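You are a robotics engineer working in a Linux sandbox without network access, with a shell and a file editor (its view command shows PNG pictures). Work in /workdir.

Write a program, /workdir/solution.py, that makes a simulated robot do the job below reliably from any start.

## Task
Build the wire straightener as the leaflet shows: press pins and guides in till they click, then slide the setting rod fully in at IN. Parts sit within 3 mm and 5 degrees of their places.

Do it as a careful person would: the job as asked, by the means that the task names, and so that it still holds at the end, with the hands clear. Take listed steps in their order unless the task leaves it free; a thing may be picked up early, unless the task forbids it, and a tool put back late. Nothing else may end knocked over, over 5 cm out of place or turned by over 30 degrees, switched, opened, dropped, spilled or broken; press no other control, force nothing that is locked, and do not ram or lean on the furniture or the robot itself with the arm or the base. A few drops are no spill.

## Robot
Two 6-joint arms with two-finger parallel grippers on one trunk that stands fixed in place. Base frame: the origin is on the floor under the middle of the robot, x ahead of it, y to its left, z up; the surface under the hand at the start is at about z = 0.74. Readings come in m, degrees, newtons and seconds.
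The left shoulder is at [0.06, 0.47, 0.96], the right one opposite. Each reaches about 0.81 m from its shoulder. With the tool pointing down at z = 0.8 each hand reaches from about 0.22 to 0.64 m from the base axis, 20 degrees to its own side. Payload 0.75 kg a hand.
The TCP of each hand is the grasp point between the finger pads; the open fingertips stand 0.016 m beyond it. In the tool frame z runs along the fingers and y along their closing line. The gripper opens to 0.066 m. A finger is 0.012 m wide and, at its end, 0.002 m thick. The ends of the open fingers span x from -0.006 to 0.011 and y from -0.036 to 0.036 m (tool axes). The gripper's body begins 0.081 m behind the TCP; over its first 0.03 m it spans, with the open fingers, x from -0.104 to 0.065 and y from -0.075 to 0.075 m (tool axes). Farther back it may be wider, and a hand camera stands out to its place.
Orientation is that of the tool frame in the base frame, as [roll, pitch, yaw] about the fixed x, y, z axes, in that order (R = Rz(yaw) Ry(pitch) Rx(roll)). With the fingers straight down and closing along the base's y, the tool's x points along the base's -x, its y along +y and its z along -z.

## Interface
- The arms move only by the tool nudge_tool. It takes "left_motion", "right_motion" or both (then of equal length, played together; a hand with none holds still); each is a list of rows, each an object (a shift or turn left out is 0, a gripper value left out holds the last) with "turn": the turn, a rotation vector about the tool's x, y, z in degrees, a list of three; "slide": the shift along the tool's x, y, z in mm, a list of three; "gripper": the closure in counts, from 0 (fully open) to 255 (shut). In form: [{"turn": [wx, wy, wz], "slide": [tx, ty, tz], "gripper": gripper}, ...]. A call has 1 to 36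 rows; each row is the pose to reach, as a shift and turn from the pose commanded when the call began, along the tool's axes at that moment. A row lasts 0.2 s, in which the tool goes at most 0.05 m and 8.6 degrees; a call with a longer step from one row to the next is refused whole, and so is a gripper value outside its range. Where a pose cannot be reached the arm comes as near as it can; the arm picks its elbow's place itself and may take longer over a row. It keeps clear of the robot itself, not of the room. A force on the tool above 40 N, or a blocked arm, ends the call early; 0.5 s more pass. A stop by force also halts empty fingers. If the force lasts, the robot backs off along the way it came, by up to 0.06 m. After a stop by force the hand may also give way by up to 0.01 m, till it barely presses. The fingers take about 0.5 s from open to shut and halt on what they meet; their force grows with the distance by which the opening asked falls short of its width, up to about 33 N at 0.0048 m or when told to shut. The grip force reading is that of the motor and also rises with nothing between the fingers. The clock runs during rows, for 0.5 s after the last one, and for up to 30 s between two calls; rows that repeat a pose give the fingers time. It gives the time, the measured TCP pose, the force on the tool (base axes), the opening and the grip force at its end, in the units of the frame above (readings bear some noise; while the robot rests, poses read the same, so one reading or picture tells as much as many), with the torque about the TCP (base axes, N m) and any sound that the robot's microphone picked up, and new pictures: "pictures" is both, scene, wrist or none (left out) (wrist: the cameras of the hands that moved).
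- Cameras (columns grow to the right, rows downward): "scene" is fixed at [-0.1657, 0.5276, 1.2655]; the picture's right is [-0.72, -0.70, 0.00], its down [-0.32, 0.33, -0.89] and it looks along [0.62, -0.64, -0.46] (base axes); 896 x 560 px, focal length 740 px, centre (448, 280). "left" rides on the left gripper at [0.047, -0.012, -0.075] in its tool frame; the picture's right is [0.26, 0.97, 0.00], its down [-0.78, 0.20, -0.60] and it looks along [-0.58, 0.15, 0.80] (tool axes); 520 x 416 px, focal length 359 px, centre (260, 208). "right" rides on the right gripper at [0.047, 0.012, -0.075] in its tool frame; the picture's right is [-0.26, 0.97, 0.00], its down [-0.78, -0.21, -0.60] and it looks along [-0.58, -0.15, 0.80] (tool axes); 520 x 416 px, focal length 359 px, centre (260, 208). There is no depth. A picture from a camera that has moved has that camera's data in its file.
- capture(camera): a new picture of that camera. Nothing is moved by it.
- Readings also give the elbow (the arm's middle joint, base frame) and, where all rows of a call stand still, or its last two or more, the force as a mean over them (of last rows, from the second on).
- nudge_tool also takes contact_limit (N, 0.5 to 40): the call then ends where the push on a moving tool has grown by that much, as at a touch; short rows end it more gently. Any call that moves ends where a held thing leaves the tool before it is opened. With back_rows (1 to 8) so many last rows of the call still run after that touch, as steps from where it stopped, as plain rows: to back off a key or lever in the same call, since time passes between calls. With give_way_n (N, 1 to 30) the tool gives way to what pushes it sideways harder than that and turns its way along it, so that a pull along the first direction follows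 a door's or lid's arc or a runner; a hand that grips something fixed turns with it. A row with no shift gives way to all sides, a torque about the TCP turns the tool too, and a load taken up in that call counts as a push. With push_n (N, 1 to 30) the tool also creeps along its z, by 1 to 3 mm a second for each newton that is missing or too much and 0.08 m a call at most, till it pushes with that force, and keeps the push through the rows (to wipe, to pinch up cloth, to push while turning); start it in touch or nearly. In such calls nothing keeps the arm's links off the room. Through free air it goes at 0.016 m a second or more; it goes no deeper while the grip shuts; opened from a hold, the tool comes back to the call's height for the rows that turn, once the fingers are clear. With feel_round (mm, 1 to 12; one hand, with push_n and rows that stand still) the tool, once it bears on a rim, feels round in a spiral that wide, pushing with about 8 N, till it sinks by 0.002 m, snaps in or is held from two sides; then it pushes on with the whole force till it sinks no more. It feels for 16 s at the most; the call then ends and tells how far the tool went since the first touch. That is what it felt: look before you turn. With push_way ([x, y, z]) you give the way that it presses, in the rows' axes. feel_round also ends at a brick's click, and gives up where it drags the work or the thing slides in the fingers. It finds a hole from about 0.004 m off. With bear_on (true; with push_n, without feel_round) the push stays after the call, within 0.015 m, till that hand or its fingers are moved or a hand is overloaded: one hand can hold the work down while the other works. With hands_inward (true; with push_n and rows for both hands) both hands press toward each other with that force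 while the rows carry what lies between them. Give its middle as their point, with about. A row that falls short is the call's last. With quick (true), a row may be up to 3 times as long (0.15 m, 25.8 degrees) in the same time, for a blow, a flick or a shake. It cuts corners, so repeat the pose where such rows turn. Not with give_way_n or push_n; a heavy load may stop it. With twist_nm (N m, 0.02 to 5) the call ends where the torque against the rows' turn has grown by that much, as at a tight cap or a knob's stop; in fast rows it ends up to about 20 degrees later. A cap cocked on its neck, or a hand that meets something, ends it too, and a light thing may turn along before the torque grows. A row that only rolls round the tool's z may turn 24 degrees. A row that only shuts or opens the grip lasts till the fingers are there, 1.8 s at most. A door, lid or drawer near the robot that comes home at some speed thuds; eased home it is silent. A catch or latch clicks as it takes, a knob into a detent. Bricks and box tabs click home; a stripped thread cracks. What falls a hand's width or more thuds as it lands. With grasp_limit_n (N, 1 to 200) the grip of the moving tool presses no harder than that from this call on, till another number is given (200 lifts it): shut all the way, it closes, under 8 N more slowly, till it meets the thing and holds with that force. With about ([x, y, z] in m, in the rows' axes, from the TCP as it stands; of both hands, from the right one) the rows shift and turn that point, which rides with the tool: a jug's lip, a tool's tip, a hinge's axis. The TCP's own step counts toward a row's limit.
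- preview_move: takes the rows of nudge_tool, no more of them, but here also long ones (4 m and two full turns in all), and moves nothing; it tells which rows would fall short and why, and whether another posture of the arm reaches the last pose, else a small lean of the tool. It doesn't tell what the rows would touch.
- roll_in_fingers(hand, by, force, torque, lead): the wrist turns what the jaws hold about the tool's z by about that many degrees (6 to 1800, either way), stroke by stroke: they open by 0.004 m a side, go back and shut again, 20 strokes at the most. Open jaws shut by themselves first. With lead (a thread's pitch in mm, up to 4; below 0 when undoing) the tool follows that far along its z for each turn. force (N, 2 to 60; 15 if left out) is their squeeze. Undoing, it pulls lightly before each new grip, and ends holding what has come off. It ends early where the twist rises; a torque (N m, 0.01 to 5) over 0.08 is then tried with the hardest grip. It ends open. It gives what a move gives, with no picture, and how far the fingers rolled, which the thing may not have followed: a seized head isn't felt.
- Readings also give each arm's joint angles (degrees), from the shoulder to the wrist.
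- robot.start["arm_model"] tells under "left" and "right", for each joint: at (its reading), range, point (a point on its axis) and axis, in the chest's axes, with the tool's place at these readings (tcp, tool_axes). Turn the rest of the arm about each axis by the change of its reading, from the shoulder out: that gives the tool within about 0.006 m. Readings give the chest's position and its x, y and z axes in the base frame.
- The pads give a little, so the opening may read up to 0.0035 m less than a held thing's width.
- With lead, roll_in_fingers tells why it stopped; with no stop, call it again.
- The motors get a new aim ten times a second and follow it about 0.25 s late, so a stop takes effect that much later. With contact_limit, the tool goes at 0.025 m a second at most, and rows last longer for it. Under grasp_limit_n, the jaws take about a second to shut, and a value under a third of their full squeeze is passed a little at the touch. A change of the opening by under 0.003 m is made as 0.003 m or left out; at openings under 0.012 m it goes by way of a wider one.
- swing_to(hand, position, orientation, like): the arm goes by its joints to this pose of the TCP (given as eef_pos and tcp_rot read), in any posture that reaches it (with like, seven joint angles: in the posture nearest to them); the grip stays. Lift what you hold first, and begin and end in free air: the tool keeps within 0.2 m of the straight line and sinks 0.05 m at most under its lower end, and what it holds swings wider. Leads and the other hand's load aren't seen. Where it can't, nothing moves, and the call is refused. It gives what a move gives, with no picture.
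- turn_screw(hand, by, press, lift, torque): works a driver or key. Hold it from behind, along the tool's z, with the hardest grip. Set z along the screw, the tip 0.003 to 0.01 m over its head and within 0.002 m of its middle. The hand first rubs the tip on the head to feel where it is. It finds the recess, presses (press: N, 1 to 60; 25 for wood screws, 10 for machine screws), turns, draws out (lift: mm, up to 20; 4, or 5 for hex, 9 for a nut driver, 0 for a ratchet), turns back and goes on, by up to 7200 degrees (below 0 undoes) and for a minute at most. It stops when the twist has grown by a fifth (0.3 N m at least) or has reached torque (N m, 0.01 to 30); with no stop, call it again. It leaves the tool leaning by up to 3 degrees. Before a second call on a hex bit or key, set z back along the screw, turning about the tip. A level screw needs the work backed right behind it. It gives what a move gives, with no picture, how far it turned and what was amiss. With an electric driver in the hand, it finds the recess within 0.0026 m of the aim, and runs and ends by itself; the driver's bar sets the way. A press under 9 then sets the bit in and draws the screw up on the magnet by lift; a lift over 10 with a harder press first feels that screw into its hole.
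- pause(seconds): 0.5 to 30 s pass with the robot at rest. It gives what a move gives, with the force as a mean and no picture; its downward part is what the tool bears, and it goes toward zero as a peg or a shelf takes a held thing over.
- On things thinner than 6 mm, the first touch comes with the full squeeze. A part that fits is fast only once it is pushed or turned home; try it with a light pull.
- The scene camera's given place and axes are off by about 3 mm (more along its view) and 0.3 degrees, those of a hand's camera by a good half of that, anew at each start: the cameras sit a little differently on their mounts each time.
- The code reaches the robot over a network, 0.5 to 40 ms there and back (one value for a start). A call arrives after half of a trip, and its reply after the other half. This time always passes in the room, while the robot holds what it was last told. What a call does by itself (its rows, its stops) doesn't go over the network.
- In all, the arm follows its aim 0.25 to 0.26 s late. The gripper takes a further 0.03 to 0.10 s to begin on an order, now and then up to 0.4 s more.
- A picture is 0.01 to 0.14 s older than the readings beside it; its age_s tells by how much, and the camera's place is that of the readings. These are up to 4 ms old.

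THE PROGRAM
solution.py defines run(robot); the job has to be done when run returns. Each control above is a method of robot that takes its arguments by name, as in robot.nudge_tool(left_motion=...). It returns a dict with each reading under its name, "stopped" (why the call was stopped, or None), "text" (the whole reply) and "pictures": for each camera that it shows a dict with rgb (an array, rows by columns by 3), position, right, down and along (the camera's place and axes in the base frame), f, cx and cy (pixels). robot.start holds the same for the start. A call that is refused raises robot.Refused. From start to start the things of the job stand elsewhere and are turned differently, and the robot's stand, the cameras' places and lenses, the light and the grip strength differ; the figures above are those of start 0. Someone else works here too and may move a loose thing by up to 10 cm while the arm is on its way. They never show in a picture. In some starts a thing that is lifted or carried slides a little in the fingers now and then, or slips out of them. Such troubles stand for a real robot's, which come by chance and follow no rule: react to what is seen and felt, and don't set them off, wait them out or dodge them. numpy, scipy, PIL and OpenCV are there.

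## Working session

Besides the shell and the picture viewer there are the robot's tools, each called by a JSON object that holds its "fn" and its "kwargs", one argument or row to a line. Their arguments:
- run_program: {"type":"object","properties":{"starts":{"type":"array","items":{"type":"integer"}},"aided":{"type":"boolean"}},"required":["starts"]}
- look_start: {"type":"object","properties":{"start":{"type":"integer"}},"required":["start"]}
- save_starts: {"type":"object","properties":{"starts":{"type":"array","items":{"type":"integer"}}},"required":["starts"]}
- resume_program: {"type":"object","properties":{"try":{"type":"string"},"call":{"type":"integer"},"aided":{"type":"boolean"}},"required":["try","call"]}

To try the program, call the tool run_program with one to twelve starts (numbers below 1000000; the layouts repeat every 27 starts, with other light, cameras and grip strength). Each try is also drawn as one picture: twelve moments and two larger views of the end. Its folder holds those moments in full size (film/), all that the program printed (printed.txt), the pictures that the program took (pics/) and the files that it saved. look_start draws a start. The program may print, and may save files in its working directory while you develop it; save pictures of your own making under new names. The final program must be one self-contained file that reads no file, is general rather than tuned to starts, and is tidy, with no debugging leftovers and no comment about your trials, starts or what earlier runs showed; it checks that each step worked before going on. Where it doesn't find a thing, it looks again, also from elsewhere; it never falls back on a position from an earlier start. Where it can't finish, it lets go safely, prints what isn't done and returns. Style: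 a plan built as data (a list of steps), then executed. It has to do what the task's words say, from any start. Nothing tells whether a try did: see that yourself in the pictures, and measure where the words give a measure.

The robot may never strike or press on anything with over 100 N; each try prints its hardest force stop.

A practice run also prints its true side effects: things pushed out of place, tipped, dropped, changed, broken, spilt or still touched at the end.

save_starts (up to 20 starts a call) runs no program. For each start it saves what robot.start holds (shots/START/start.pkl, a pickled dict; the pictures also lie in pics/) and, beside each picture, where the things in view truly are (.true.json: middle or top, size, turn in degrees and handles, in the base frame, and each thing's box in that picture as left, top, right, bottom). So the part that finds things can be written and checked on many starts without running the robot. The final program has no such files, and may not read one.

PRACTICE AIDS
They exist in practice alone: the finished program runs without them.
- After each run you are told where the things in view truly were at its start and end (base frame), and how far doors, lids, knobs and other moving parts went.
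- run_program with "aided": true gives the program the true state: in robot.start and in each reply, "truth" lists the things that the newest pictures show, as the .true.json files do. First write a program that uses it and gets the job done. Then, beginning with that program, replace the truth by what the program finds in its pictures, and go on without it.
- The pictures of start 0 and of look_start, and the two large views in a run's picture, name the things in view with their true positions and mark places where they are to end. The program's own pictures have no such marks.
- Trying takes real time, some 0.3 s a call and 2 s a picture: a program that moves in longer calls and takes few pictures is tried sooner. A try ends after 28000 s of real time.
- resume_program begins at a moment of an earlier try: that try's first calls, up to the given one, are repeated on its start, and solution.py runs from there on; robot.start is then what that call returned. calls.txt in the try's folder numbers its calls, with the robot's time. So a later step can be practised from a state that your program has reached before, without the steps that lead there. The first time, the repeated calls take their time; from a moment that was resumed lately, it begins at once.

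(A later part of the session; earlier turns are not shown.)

View /workdir/dbg/a.png

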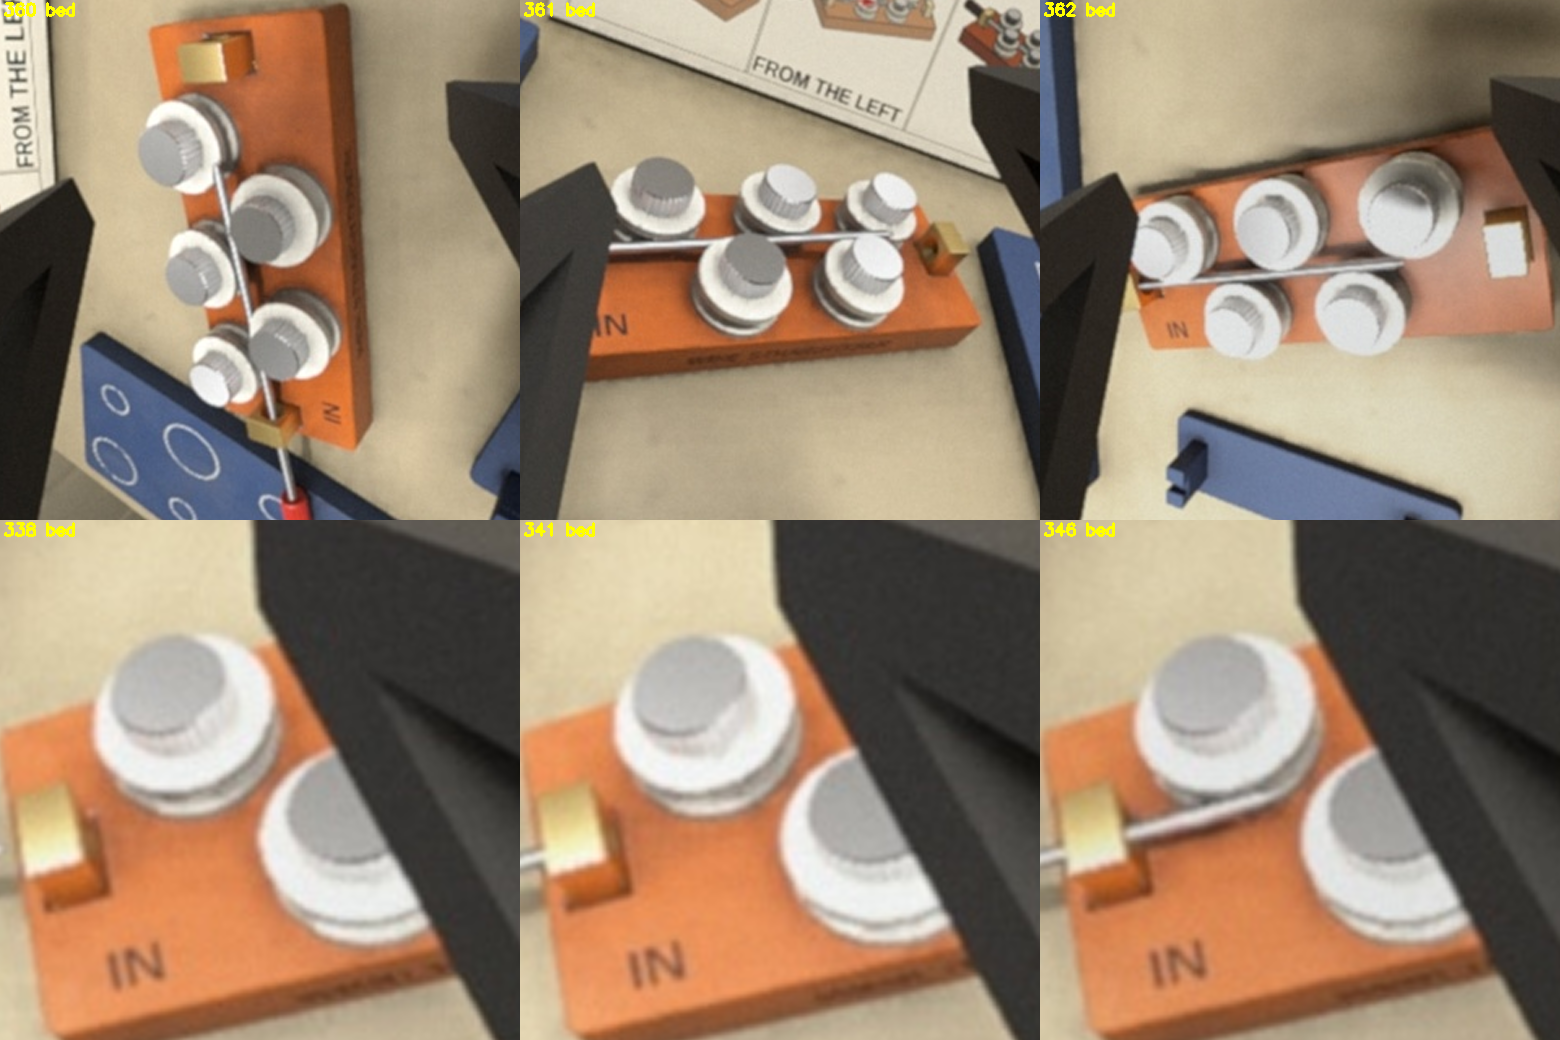

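```bash
cd /workdir; wc -l src/*; ls dev old; cat src/m_work.py
```

```text
   218 src/a_geometry.py
   185 src/b_arm.py
   214 src/c_view.py
   108 src/d_calib.py
   293 src/e_models.py
   243 src/f_motion.py
    73 src/g_survey.py
   305 src/h_find.py
   460 src/i_grips.py
   164 src/k_eyes.py
   528 src/m_work.py
   219 src/z_run.py
  3010 total
dev:
__pycache__
an1.py
an2.py
an3.py
an4.py
aw.py
build.py
c1.py
cal0.py
cal1.py
cal2.py
carry.py
cr.py
ds.py
ed.py
f1.py
f2.py
f3.py
f4.py
f5.py
f6.py
fl.py
fl2.py
fl3.py
g1.py
ga.py
gb.py
gd.py
ge.py
gf.py
gg.py
gm.py
gp.py
gs.py
harness.py
hl.py
hl2.py
k1.py
k2.py
k3.py
k4.py
k5.py
k6.py
k7.py
kin.py
lag.py
lag2.py
lg.sh
lib.py
ls.py
m1.py
m2.py
m3.py
m4.py
m5.py
m6.py
m7.py
m8.py
mkcal.py
mp.py
mv.sh
o1
o2
ov.py
p1.py
p2.py
p3.py
r1.py
r2.py
r3.py
r4.py
r5.py
r6.py
raw.py
rig.py
rw.py
s1.py
sm.py
sol_rod.py
sol_whole.py
st.py
t1.py
t1b.py
t2.py
tab.py
top.py
up.py
v1.py
v2.py
v3.py
v4.py
v5.py
vw.py
x0.py
x1.py
zo.py

old:
v17
v18
v19
v20
v21
v22
v23
v24
v25


# ------------------------------------------------------------------ handling parts

STILL, SLID = (1.5, 0.6, 2, 0.6, 0.6, 0.6), (4, 0.8, 4, 1.5, 14, 1.5)   # spreads of a part in the fingers


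@dataclass
class Hold:
    """A part in a hand."""
    arm: Arm
    part: Thing         # in the tool's frame
    width: float
    seat: Seat = None   # the seat that it has entered

    @property
    def thing(self):
        return Thing(self.part.model, self.arm.tool() @ self.part.pose)

    @property
    def shape(self):
        return Shape(carry(self.part.pose, self.part.model.shape.points), self.part.solids)

    def tool_for(self, pose):
        return pose @ invert(self.part.pose)

    def foot(self, pose):
        """The point of the tool frame that is the middle of the part's underside at a pose."""
        heights = carry(pose, self.part.model.shape.points)[:, Z]
        return self.shape.points[heights < heights.min() + 0.5].mean(0)


def squared(approach, held):
    """Where a part ends up in the fingers: as nominal along and about the closing line, else where it lay."""
    offset = untwist(invert(approach) @ invert(held) @ shift(*PAD))
    return shift(offset[0], 0.0, offset[2]) @ turn(Y, offset[4]) @ shift(*-PAD) @ held


class Handler(Explorer):
    """Picks parts up and puts them down."""

    def __init__(self, robot):
        super().__init__(robot)
        self.hold = None
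        self.aimed = []   # the arm with the tool pose that it last went for

    @cached_property
    def planner(self):
        return Planner(self.arms, self.scene)

    def obstacles(self, arm):
        return super().obstacles(arm) + (self.hold.thing.solids if self.hold and self.hold.arm is not arm else [])

    def opening_for(self, arm, tool, width, *without):
        """The opening that leaves as much room outside the fingers as between them and the part."""
        obstacles = self.scene.near(place_of(tool), 150.0, *without)
        extras = np.arange(4.0, 17.0, 2.0)
        gaps = [arm.gaps(moved(tool, 3.0 * UP)[None], width + extra, obstacles)[0] for extra in extras]
        return width + extras[np.argmax(np.minimum(extras / 2, gaps) + 0.01 * extras)]

    def standoff(self, arm, tool):
        """A posture a little way back from a tool pose, from where its camera sees the place."""
        poses = moved(tool @ shift(z=np.array([-40, -32, -25, -10, 0, 0])), np.outer([0, 8, 14, 28, 30, 20], UP))
        q = arm.joints_for(poses)
        room = np.minimum(arm.gaps(poses, arm.opening, self.obstacles(arm)), 6.0)
        return q[np.argmax(np.where(arm.can_take(q), room, NO) - 0.5 * np.arange(len(q)))]

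    def refit(self, thing, view):
        """Corrects a loose part's pose from a close picture; strikes it off the map if it is not there."""
        others = self.scene.near(thing.place, 120.0, thing)
        found = fit_part(thing.model, thing.pose, [view], (2, 2, 0.6, 1.5, 1.5, 4), others, draws=400)
        log('  refit', thing.model.name, place_of(found.pose) - thing.place, '%.2f %d' % (found.support, found.count))  #DBG
        show('refit', [view], thing.model, found.pose, others)  #DBG
        if found.support < thing.model.support - 0.05:
            self.scene.forget(thing)
            raise Missing(thing.place, view)
        before, thing.pose = thing.pose, found.pose
        if angle_between(before[:3, Z], found.pose[:3, Z]) > 25:
            raise Setback("the %s lies otherwise than thought" % thing.model.name)

    def grasp(self, move, locate):
        """Shuts the fingers on a part after a close look at it; gives the hold."""
        arm, thing = move.arm, move.thing
        self.aimed = [(arm, thing.pose @ move.approach)]
        self.park(self.other(arm))
        self.rig.grip(arm, min(OPEN, move.width + 24.0))
        locate(thing, self.view_from(arm, self.standoff(arm, thing.pose @ move.approach)))
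        tool = thing.pose @ move.approach
        askew = abs((move.approach @ move.held)[Y, Y]) < 0.99
        opening = self.opening_for(arm, tool, move.width + 4.0 * askew, thing)
        self.rig.grip(arm, opening)
        self.rig.track(arm, tool @ shift(z=np.array([-24.0, -12.0, 0.0])))
        tolerance = np.array([1.5, 0.25 * (opening - move.width), 1.5])
        miss = self.rig.settle(arm, tool, PAD, tolerance)
        if (abs(miss) >= tolerance).any():
            self.rig.relax(arm)   # a finger may rest on something, and slip off it as it shuts
        if length(miss) > 4.5:
            raise Setback("the fingers do not get to the %s" % thing.model.name)
        self.rig.grip(arm, 0.0)
        log('  gripped %.1f of %.1f from %.1f' % (arm.opening, move.width, opening), miss)  #DBG
        if not -3.0 < arm.opening - move.width < 1.0:
            raise Setback("the fingers missed the %s" % thing.model.name)
        return Hold(arm, Thing(thing.model, squared(move.approach @ invert(tool) @ arm.tool(), move.held)), move.width)

    def pick(self, move):
        self.hold = self.grasp(move, self.refit)
        self.scene.forget(move.thing)
        self.lift()

    def lift(self):
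        arm = self.hold.arm
        self.gauge([self.look(arm, self.rig.glide(arm, moved(arm.tool(), LIFT * UP), picture=True, rests=1))])

    def gauge(self, views, others=(), spread=STILL):
        """Measures how the part sits in the fingers."""
        hold, tool = self.hold, self.hold.arm.tool()
        if hold.arm.opening < 5.0:
            self.hold = None
            raise Missing(hold.thing.place, views[0])
        model, pose = hold.part.model, hold.thing.pose
        found = still = fit(model, pose, views, spread, others, tool, 800)
        pad = tool @ shift(*PAD)
        for angles, draws in (([0.0], 1500), ([-75.0, -50.0, -25.0, 25.0, 50.0, 75.0], 500)):
            for turned in pad @ turn(Y, angles) @ invert(pad) @ pose:
                slid = fit(model, turned, views, SLID, others, tool, draws)
                if slid.count > 24 and slid.support > still.support + 0.12 and slid.merit > found.merit:
                    found = slid
            if found.support > 0.45 or still.count < 24:
                break
        log('  gauge', untwist(shift(*-PAD) @ invert(tool) @ found.pose @ invert(hold.part.pose) @ shift(*PAD)), '%.2f %.2f %d' % (still.support, found.support, found.count))  #DBG
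        show('gauge', views, hold.part.model, found.pose, others)  #DBG
        if found.support > (0.45 if found is still else 0.55):
            hold.part.pose = invert(tool) @ found.pose

    def face(self, way, lift=LIFT):
        """Of the frames that leave the part in hand the same, chooses the best for going a way."""
        hold = self.hold
        turned = self.planner.delivery(hold.arm, hold.part, hold.width, way, lift)
        if turned is None:
            raise Setback("the %s has slid in the fingers" % hold.part.model.name)
        hold.part.pose = hold.part.pose @ invert(turned)
        self.aimed = [(hold.arm, hold.tool_for(way[0][0]))]

    def carry_over(self, pose, height):
        """Takes the part in hand to some height over a pose, and gives a picture from there."""
        hold = self.hold
        return self.view_from(hold.arm, hold.arm.joints_for(moved(hold.tool_for(pose), height * UP)), hold.shape)

    def put_down(self, stop):
        hold, arm = self.hold, self.hold.arm
        self.face([(stop,)])
        self.gauge([self.carry_over(stop, LIFT)])
        tool, foot = hold.tool_for(stop), hold.foot(stop)
        goal = carry(tool, foot[None])[0]
        self.rig.track(arm, moved(tool, np.outer([14, 3], UP)))
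        self.rig.sink(arm, foot, goal[Z] - 2.0)
        thing = Thing(hold.part.model, moved(stop, (arm.point(foot) - goal) * [1, 1, 0]))
        thing.pose = moved(thing.pose, -self.scene.clearance(thing) * UP)
        self.refit(thing, self.release(thing))

    def release(self, thing):
        """Leaves the part in hand, puts it on the map as the given thing, and gives a picture of it."""
        hold, self.hold = self.hold, None
        opening = self.opening_for(hold.arm, hold.arm.tool(), hold.width)
        if hold.seat:
            self.scene.fitted[hold.seat] = thing
        else:
            self.scene.loose.append(thing)
        return self.let_go(hold.arm, opening)

    def let_go(self, arm, opening):
        """Opens the fingers, draws them back and gives a picture from there."""
        self.rig.relax(arm)
        self.rig.grip(arm, opening)
        return self.look(arm, self.draw_back(arm, picture=True, rests=1))

    def draw_back(self, arm, **options):
        tool = arm.tool()
        self.rig.glide(arm, moved(tool @ shift(z=-8.0), 8.0 * UP), 0.15)
        return self.rig.follow(arm, self.standoff(arm, moved(tool, 10.0 * UP))[None], pace=0.3, **options)

    def come_clear(self):
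        """Empties the hand and takes it out from among the parts."""
        hold, arm = self.hold, self.rig.working
        if hold and hold.seat:
            self.release(hold.thing)
        elif hold:
            with suppress(Setback):
                self.park(self.other(hold.arm))
            if hold.thing.place[Z] < BENCH + 60.0:
                with suppress(Setback):
                    self.lift()
            if self.hold:
                self.put_down(self.planner.any_stop(hold.arm, hold.part, hold.width))
        elif arm.point(PAD)[Z] < BENCH + 55.0:
            with suppress(Setback):
                self.let_go(arm, min(OPEN, arm.opening + 7.0))


# ------------------------------------------------------------------ fitting parts into the bed

BED_STILL, BED_PUSHED = (1.5, 1.5, 1.0, 0.3, 0.3, 0.5), (6, 6, 1.0, 0.3, 0.3, 3)
IN_SEAT, BY_SEAT = (0.4, 0.4, 1.5, 1.5, 1.5, 1), (3, 3, 4, 6, 6, 6)
GENTLY, FIRMLY = (2, 5, 8), (4, 8, 12, 16, 20, 23, 26)   # newtons
TIP = np.array([[0.0, 0.0, -ROD_TIP]])


class Fitter(Handler):
    """Sets parts into the bed and checks them."""

    def __init__(self, robot):
        super().__init__(robot)
        self.presses = Counter()   # how often each part has been pressed
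        self.clicked = set()       # the parts that were heard to go home

    def screens(self, *without):
        """What may hide things in the bed from a camera."""
        return self.scene.near(self.scene.bed.place, 200.0, *without) + (self.hold.thing.solids if self.hold else [])

    def sight_bed(self, view, pushed=False):
        """The bed's pose as a camera sees it."""
        scene, whole, others = self.scene, self.scene.assembly(), self.screens(*self.scene.firm())
        found = fit(whole, scene.bed.pose, [view], BED_STILL, others, draws=400)
        if pushed and found.support < 0.6:
            farther = fit(whole, scene.bed.pose, [view], BED_PUSHED, others, draws=1500)
            found = farther if farther.support > found.support + 0.05 else found
        log('  bed', untwist(invert(scene.bed.pose) @ found.pose), '%.2f %d' % (found.support, found.count))  #DBG
        show('bed', [view], whole, found.pose, others)  #DBG
        if found.support < 0.42:
            raise Setback("the bed is not where it was")
        return found.pose

    def follow_bed(self, view):
        """Like `sight_bed`, and brings the map up to date."""
        bed = self.sight_bed(view, pushed=True)
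        self.scene.move_bed(bed)
        return bed

    def anchor(self, view):
        """Follows the bed in a picture, and gives that with its camera moved to agree with the map."""
        bed = self.follow_bed(view)
        return view.shifted(self.scene.bed.pose @ invert(bed))

    def anchored(self, views):
        """Those pictures that show the bed, with their cameras moved to agree with the map."""
        shifted = []
        for view in views:
            with suppress(Setback):
                shifted.append(view.shifted(self.scene.bed.pose @ invert(self.sight_bed(view))))
        return shifted

    def measure(self, seat, views):
        """Looks in anchored pictures for a seat's part, along its way in."""
        thing, home = self.scene.fitted[seat], self.scene.bed.pose @ seat.pose
        heights = (invert(home) @ thing.pose)[Z, 3] + np.arange(-9.0, 9.1, 3.0)
        found = max((fit_part(seat.model, home @ shift(z=height), views, IN_SEAT, self.screens(thing), home, 60)
                     for height in np.unique(heights.clip(0.0, seat.depth))), key=lambda found: found.merit)
        log('  CHECK', seat.model.name, np.array(seat.stance(invert(self.scene.bed.pose) @ found.pose)), '%.2f %d' % (found.support, found.count), len(views))  #DBG
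        show('check', views, seat.model, found.pose, self.screens(thing))  #DBG
        return found

    def astray(self, seat, views, pose):
        """Looks in anchored pictures for a seat's part about a pose, and leaning in or on the seat's mouth."""
        model, others = seat.model, self.screens(self.scene.fitted[seat])
        fits = [fit(model, pose, views, BY_SEAT, others, draws=1200)]
        if model is not ROD:
            tilt, lean, flip = combinations(np.arange(8, 81, 14), np.arange(0, 360, 30), model.ends)
            sole = shift(z=model.shape.points[:, Z].min())
            poses = (self.scene.bed.pose @ seat.pose @ shift(z=seat.depth) @ sole
                     @ turn(Z, lean) @ turn(Y, tilt) @ turn(Z, -lean) @ invert(sole) @ turn(X, flip))
            offsets = lattice(*[np.arange(-8.0, 8.1, 2.0)] * 2, np.arange(-min(seat.depth, 16.0), 5.0, 2.0))
            scores = scan(model, poses, offsets, views, 1.5)
            fits += [fit(model, moved(poses[k], offsets[scores[k].argmax()]), views, LEANING, others, draws=300)
                     for k in np.argsort(-scores.max(1))[:8]]
        found = max(fits, key=lambda found: found.merit)
        log('  ASTRAY', np.array(seat.stance(invert(self.scene.bed.pose) @ found.pose)), '%.2f %d' % (found.support, found.count))  #DBG
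        show('astray', views, model, found.pose, others)  #DBG
        return found

    def judge(self, seat, pose):
        """Notes from its measured pose whether a part is at home, stands proud in its seat, or lies loose."""
< truncated lines 404-410 >
...eight < seat.leeway and tilt < min(9.0, 300.0 / seat.depth)
            at_home = level and (self.presses[thing] or not seat.clicks)
            scene.put(seat, None if at_home else max(height, 0.0))

    def check(self, seat, view):
        """Judges a part that was just left in its seat, from the hand's picture and one from the side."""
        found = self.measure(seat, [self.anchor(view)] + self.anchored([self.side_view(view.arm)]))
        if found.support < 0.5 or seat.stance(invert(self.scene.bed.pose) @ found.pose)[1] > 2.5:
            raise Missing(place_of(found.pose), view)
        self.judge(seat, found.pose)

    def heard_home(self, seat, clicks):
        """Notes that a part is at home if there has been a click since there were so many; tells whether."""
        if self.rig.clicks > clicks:
            self.scene.put(seat, None)
            self.clicked.add(self.scene.fitted[seat])
        return self.rig.clicks > clicks

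    def mouth(self, seat, view, bed):
        """The pose at which a part first meets its seat, going by the part beneath if a picture shows that."""
        pose = bed @ seat.pose @ shift(z=seat.depth)
        if seat.under:
            nominal, others = bed @ seat.under.pose, self.screens(self.scene.fitted[seat.under])
            lean = 4.0 if seat.under.model is BUSH else 1.0
            found = fit(seat.under.model, nominal, [view], (0.7, 0.7, 0.3, lean, lean, 0), others, draws=200)
            log('    under', untwist(invert(nominal) @ found.pose), '%.2f %d' % (found.support, found.count))  #DBG
            show('under', [view], seat.under.model, found.pose, others)  #DBG
            if found.support > 0.6 and found.count > 20:
                return found.pose @ invert(nominal) @ pose
        return pose

    def cross_check(self, view, side):
        """Settles with a picture from the side how the part in hand is turned; gives the fit in that picture."""
        hold, tool = self.hold, self.hold.arm.tool()
        model, pose = hold.part.model, hold.thing.pose
        others = self.scene.near(hold.thing.place, 200.0)
        ends = [fit(model, pose @ turn(X, flip), [side], (1.5, 1.5, 1.5, 0.8, 2, 0.8), others, tool, 600)
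                for flip in model.ends]
        merits = [found.merit - 0.25 * length(place_of(found.pose - pose)) for found in ends]
        if merits[-1] > merits[0] + 0.8:
            show('flip', [side], model, ends[-1].pose, others)  #DBG
            hold.part.pose, self.aimed = hold.part.pose @ turn(X, 180), []
            raise Setback("the guide is held upside down")
        pivot, angles = tool @ shift(*hold.part.place), np.arange(-15.0, 15.1, 3.0)
        guesses = pivot @ turn(Y, angles) @ invert(pivot) @ pose
        own = [fit(model, guess, [view], (1.5, 0.6, 2, 0.6, 0.1, 0.6), (), tool, 60) for guess in guesses]
        seen = [fit(model, guess, [side], (1, 1, 1, 0.8, 0.1, 0.8), others, tool, 60)
                for guess in moved(guesses, place_of(ends[0].pose - pose))]
        scores = np.pad(compared(own) + compared(seen), 1, constant_values=-1.0)
        scores = np.convolve(scores, [0.25, 0.5, 0.25], "valid")
        best = np.argmax(scores - 0.004 * abs(angles) - 0.02 * (angles != 0))
        log('  cross', angles[best], (100 * scores).astype(int), place_of(seen[best].pose - own[best].pose), '%.2f %d %.2f %d' % (own[best].support, own[best].count, seen[best].support, seen[best].count))  #DBG
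        show('side', [side], model, seen[best].pose, others)  #DBG
        if own[best].support > 0.45:
            hold.part.pose = invert(tool) @ own[best].pose
        return seen[best]

    def sight_entry(self, seat):
        """The tool pose that brings the part in hand to its seat's mouth, from two lines of sight."""
        hold, arm = self.hold, self.hold.arm
        view, side = self.look(arm), self.side_view(arm)
        self.gauge([view])
        part, bed = self.cross_check(view, side), self.follow_bed(view)
        sightings = [(view, hold.thing.pose, bed)]
        if part.support > 0.5 and part.count > 15:
            with suppress(Setback):
                sightings.append((side, part.pose, self.sight_bed(side)))
        sole = shift(z=seat.model.shape.points[:, Z].min())
        ways = [place_of((self.mouth(seat, view, bed) - part) @ sole) for view, part, bed in sightings]
        way = triangulated(np.array(ways), np.array([view.eye - hold.thing.place for view, *_ in sightings]))
        log('  ENTRY', *ways, way)  #DBG
        pose = bed @ seat.pose @ shift(z=seat.depth)
        return hold.tool_for(moved(pose, place_of((hold.thing.pose - pose) @ sole) + way))

    def land(self, seat):
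        """Lowers the part in hand onto its seat's mouth; gives the tool pose there, or None if it is off."""
        arm, tool = self.hold.arm, self.sight_entry(seat)
        foot = self.hold.foot(seat.pose)
        self.rig.aim(arm, tool, foot, 0.6)
        self.rig.sink(arm, foot, carry(tool, foot[None])[0, Z] - 2.6)
        way = carry(tool, foot[None])[0] - arm.point(foot)
        log('  LANDED', seat.model.name, -way, 'tilt %.0f' % angle_between(tool[:3, Z], -UP))  #DBG
        if way[Z] < -8.0:
            raise Setback("something is in the way of the %s" % seat.model.name)
        if way[Z] < 2.2:
            tool, foot = self.sight_entry(seat), self.hold.foot(seat.pose)
            way = carry(tool, foot[None])[0] - arm.point(foot)
        return tool if way[Z] > 2.2 or length(way[:2]) < 1.5 else None

    def set_in(self, seat):
        """Lowers the part in hand into its seat, watched by the other hand, and lets go."""
        hold, arm, mouth = self.hold, self.hold.arm, seat.pose @ shift(z=seat.depth)
        self.face(self.planner.way_into(seat), seat.lift)
        view = self.carry_over(self.scene.bed.pose @ mouth, 18.0)
        self.gauge([view])
        bed, clicks = self.follow_bed(view), self.rig.clicks
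        tool, last = hold.tool_for(bed @ mouth), hold.tool_for(bed @ seat.pose @ shift(z=seat.way[0]))
        sight = unit(place_of(tool @ arm.lens() - bed @ mouth))
        postures = [*arm.joints_for(np.array([moved(tool, 5.0 * UP), last])),
                    self.standoff(arm, moved(last, 10.0 * UP))]
        self.post(self.other(arm), carry(bed @ mouth @ shift(z=5.0), seat.model.core[::3]), postures,
                  lambda rays: length(np.cross(rays, sight)) * (1.0 - 0.3 * (rays[:, Z] > 0.9)))
        for _ in range(5):
            self.rig.hover(arm, tool, hold.foot(mouth))
            self.rig.aim(arm, tool, hold.foot(mouth), 2.0)
            entry = self.land(seat)
            if entry is not None:
                sunk = self.rig.bear_down(arm, entry, hold.foot(mouth), seat.depth - seat.way[0], GENTLY)
                log('  SUNK %.1f of %.1f' % (sunk, seat.depth - seat.way[0]))  #DBG
                if sunk > seat.bite:
                    hold.seat = seat
                    pose = self.scene.bed.pose @ mouth @ shift(z=-min(sunk, seat.depth))
                    view = self.release(Thing(seat.model, pose))
                    if not self.heard_home(seat, clicks):
                        self.check(seat, view)
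                    return
                tool = entry
        self.rig.hover(arm, tool, hold.foot(mouth))
        raise Setback("the %s does not go in" % seat.model.name)

    def reach_for(self, seat):
        """Brings shut fingertips near a part in its seat; gives the arm, and its pose and point of touch."""
        arm, tool, tip = self.planner.presser(seat)
        self.aimed, grip = [(arm, tool)], invert(self.scene.bed.pose) @ tool
        self.presses[self.scene.fitted[seat]] += 1
        self.park(self.other(arm))
        self.rig.grip(arm, 36.0)
        bed = self.follow_bed(self.view_from(arm, self.standoff(arm, tool)))
        self.rig.grip(arm, 0.0)
        self.rig.glide(arm, moved(bed @ grip, 16.0 * (bed @ seat.pose)[:3, Z]), 0.2)
        return arm, bed @ grip, tip

    def press(self, seat):
        """Presses an upright part with the shut fingertips; tells whether it clicked."""
        height, clicks = self.scene.left(seat), self.rig.clicks
        arm, tool, tip = self.reach_for(seat)
        self.rig.hover(arm, tool, tip)
        self.rig.aim(arm, tool, tip, 1.0)
        self.rig.sink(arm, tip, carry(tool, tip[None])[0, Z] - height - 2.0)
        self.rig.bear_down(arm, tool, tip, height + 8.0, FIRMLY if seat.clicks else GENTLY)
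        log('  PRESSED %.1f' % height, self.rig.clicks - clicks)  #DBG
        self.rig.relax(arm)
        self.rig.glide(arm, moved(arm.tool(), 25.0 * UP), 0.2)
        return self.heard_home(seat, clicks)

    def push_home(self, seat):
        """Pushes the rod home with the shut fingertips, which leaves its tip free to find the far guide."""
        left, out = self.scene.left(seat), (self.scene.bed.pose @ seat.pose)[:3, Z]
        arm, tool, tip = self.reach_for(seat)
        trim = self.rig.track(arm, moved(tool, np.outer([10, 6, 3], out)))
        for goal in np.linspace(0.0, left + 1.5 + self.presses[self.scene.fitted[seat]], int(left / 5) + 3)[1:]:
            trim = self.rig.track(arm, [moved(tool, -goal * out)], trim)
            gone = (carry(tool, tip[None])[0] - arm.point(tip)) @ out
            log('  PUSH %.1f %.1f of %.1f' % (goal, gone, left), self.rig.reply[arm.hand + '_ft_force'] @ out)  #DBG
            if gone < goal - 6.0:
                break
        self.scene.put(seat, max(left - gone, 0.0))
        self.rig.relax(arm)
        self.rig.glide(arm, moved(arm.tool(), 12.0 * out), 0.15)
        self.draw_back(arm)
        self.rig.grip(arm, 36.0)   # any nearer, an opening finger could get under the handle
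        self.check(seat, self.look(arm))

    def sight_rod(self, *earlier):
        """Measures the rod in hand from the side, and in earlier pictures given in the tool's frame."""
        hold, tool = self.hold, self.hold.arm.tool()
        views = [self.anchor(self.side_view(hold.arm))] + [view.shifted(tool) for view in earlier]
        self.gauge(views, self.scene.near(self.scene.bed.place, 200.0), (1.5, 1.5, 1.5, 1.2, 1.2, 1.2))
        log('  ROD', np.array(WIRE_PATH.stance(invert(self.scene.bed.pose) @ self.hold.thing.pose)), 'tip', carry(invert(self.scene.bed.pose) @ self.hold.thing.pose, TIP)[0] - [-85, 0, 7.5], 'handle', place_of(invert(self.scene.bed.pose) @ self.hold.thing.pose) - [-100, 0, 7.5], 'bed', self.scene.bed.place[:2], heading(self.scene.bed.pose[:3, X]), self.rig.reply[self.hold.arm.hand + '_ft_force'])  #DBG
        return WIRE_PATH.stance(invert(self.scene.bed.pose) @ hold.thing.pose)

    def rod_tools(self, left):
        """Tool poses that hold the rod on the wire's path at distances from home."""
        return self.hold.tool_for(self.scene.bed.pose @ WIRE_PATH.pose @ shift(z=np.array(left, float)))

    def watch_rod(self, direction):
        """Posts the other hand to look at the rod's way in from about a direction, or from its opposite."""
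        arm, path = self.hold.arm, self.scene.bed.pose @ WIRE_PATH.pose
        postures = [arm.joints, *arm.joints_for(self.rod_tools(np.linspace(0, WIRE_PATH.way[-1], 4)))]
        self.post(self.other(arm), carry(path, np.outer([0, 20, 45, 70], UP)), postures,
                  lambda rays: 3.0 * abs(rays @ unit(direction)))

    def thread(self, seat):
        """Puts the tip of the rod in hand into the first guide, then slides the rod in."""
        hold, arm = self.hold, self.hold.arm
        self.face(self.planner.way_into(seat), seat.lift)
        self.gauge([self.carry_over(self.scene.bed.pose @ seat.pose @ shift(z=seat.way[-1]), 15.0)])
        for _ in range(4):
            self.watch_rod(self.scene.bed.pose[:3, Y])
            view = self.anchor(self.side_view(arm))
            self.watch_rod(np.cross(self.scene.bed.pose[:3, X], view.eye - self.scene.bed.place))
            first, trim = view.shifted(invert(arm.tool())), 0.0
            for ahead in (26, 14, 6):
                self.sight_rod(first)
                trim = self.rig.track(arm, self.rod_tools([seat.depth + ahead]), trim)
            self.sight_rod(first)
            self.rig.settle(arm, self.rod_tools(seat.depth + 6), carry(hold.part.pose, TIP)[0], 1.2)
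            trim = self.rig.track(arm, self.rod_tools(seat.depth + np.array([1, -4, -10])), trim)
            left, miss, _ = self.sight_rod(first)
            if left < seat.depth - seat.bite and miss < 2.5:
                hold.seat = seat
                return self.slide((0.0, 10.0, 20.0), trim)
            self.rig.track(arm, self.rod_tools(seat.depth + np.array([10, 30])))
        raise Setback("the rod does not go in")

    def rod_left(self):
        """How far the rod in hand is from home, with the bed sighted anew."""
        view = self.anchor(self.side_view(self.hold.arm))  #DBG
        show('slide', [view], ROD, self.hold.thing.pose, self.scene.near(self.scene.bed.place, 200.0))  #DBG
        log('  ROD', np.array(WIRE_PATH.stance(invert(self.scene.bed.pose) @ self.hold.thing.pose)), 'tip', carry(invert(self.scene.bed.pose) @ self.hold.thing.pose, TIP)[0] - [-85, 0, 7.5], 'handle', place_of(invert(self.scene.bed.pose) @ self.hold.thing.pose) - [-100, 0, 7.5], 'bed', self.scene.bed.place[:2], heading(self.scene.bed.pose[:3, X]), self.rig.reply[self.hold.arm.hand + '_ft_force'])  #DBG
        self.follow_bed(self.side_view(self.hold.arm))  #FINAL
        return WIRE_PATH.stance(invert(self.scene.bed.pose) @ self.hold.thing.pose)[0]

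    def slide(self, run_ups, trim=0.0):
        """Slides the rod in hand between the rollers, anew where it sticks, and lets go short of the far guide."""
        hold, left, last = self.hold, self.rod_left(), WIRE_PATH.way[0]
        for run_up in run_ups:
            if run_up:
                left = min(max(left, last) + run_up, WIRE_PATH.depth - 10.0)
                trim = self.rig.track(hold.arm, self.rod_tools([left]))
            before = np.inf
            while last + 6.0 < left < before - 1.0:
                trim = self.rig.track(hold.arm, self.rod_tools(np.linspace(left, max(left - 32.0, last), 3)[1:]), trim)
                left, before = self.rod_left(), left
            if left < last + 6.0:
                break
        self.check(hold.seat, self.release(hold.thing))
        self.park(self.other(hold.arm))

    def slide_anew(self, seat):
        """Takes the rod again where it sticks in the bed, draws it back a little and slides it in."""
        thing = self.scene.fitted[seat]
        move = self.planner.regrip(thing, [(thing.pose, thing), (self.planner.way_into(seat)[0][0], thing)], self.arms)
        if move.worth == NO:
            self.presses[thing] = 0
            raise Setback("the rod cannot be taken again")
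        self.hold = self.grasp(move, self.refit)
        self.hold.seat, self.hold.part.pose = seat, invert(move.arm.tool()) @ thing.pose
        self.scene.forget(thing)
        self.watch_rod(self.scene.bed.pose[:3, Y])
        self.slide((15.0, 25.0))
```

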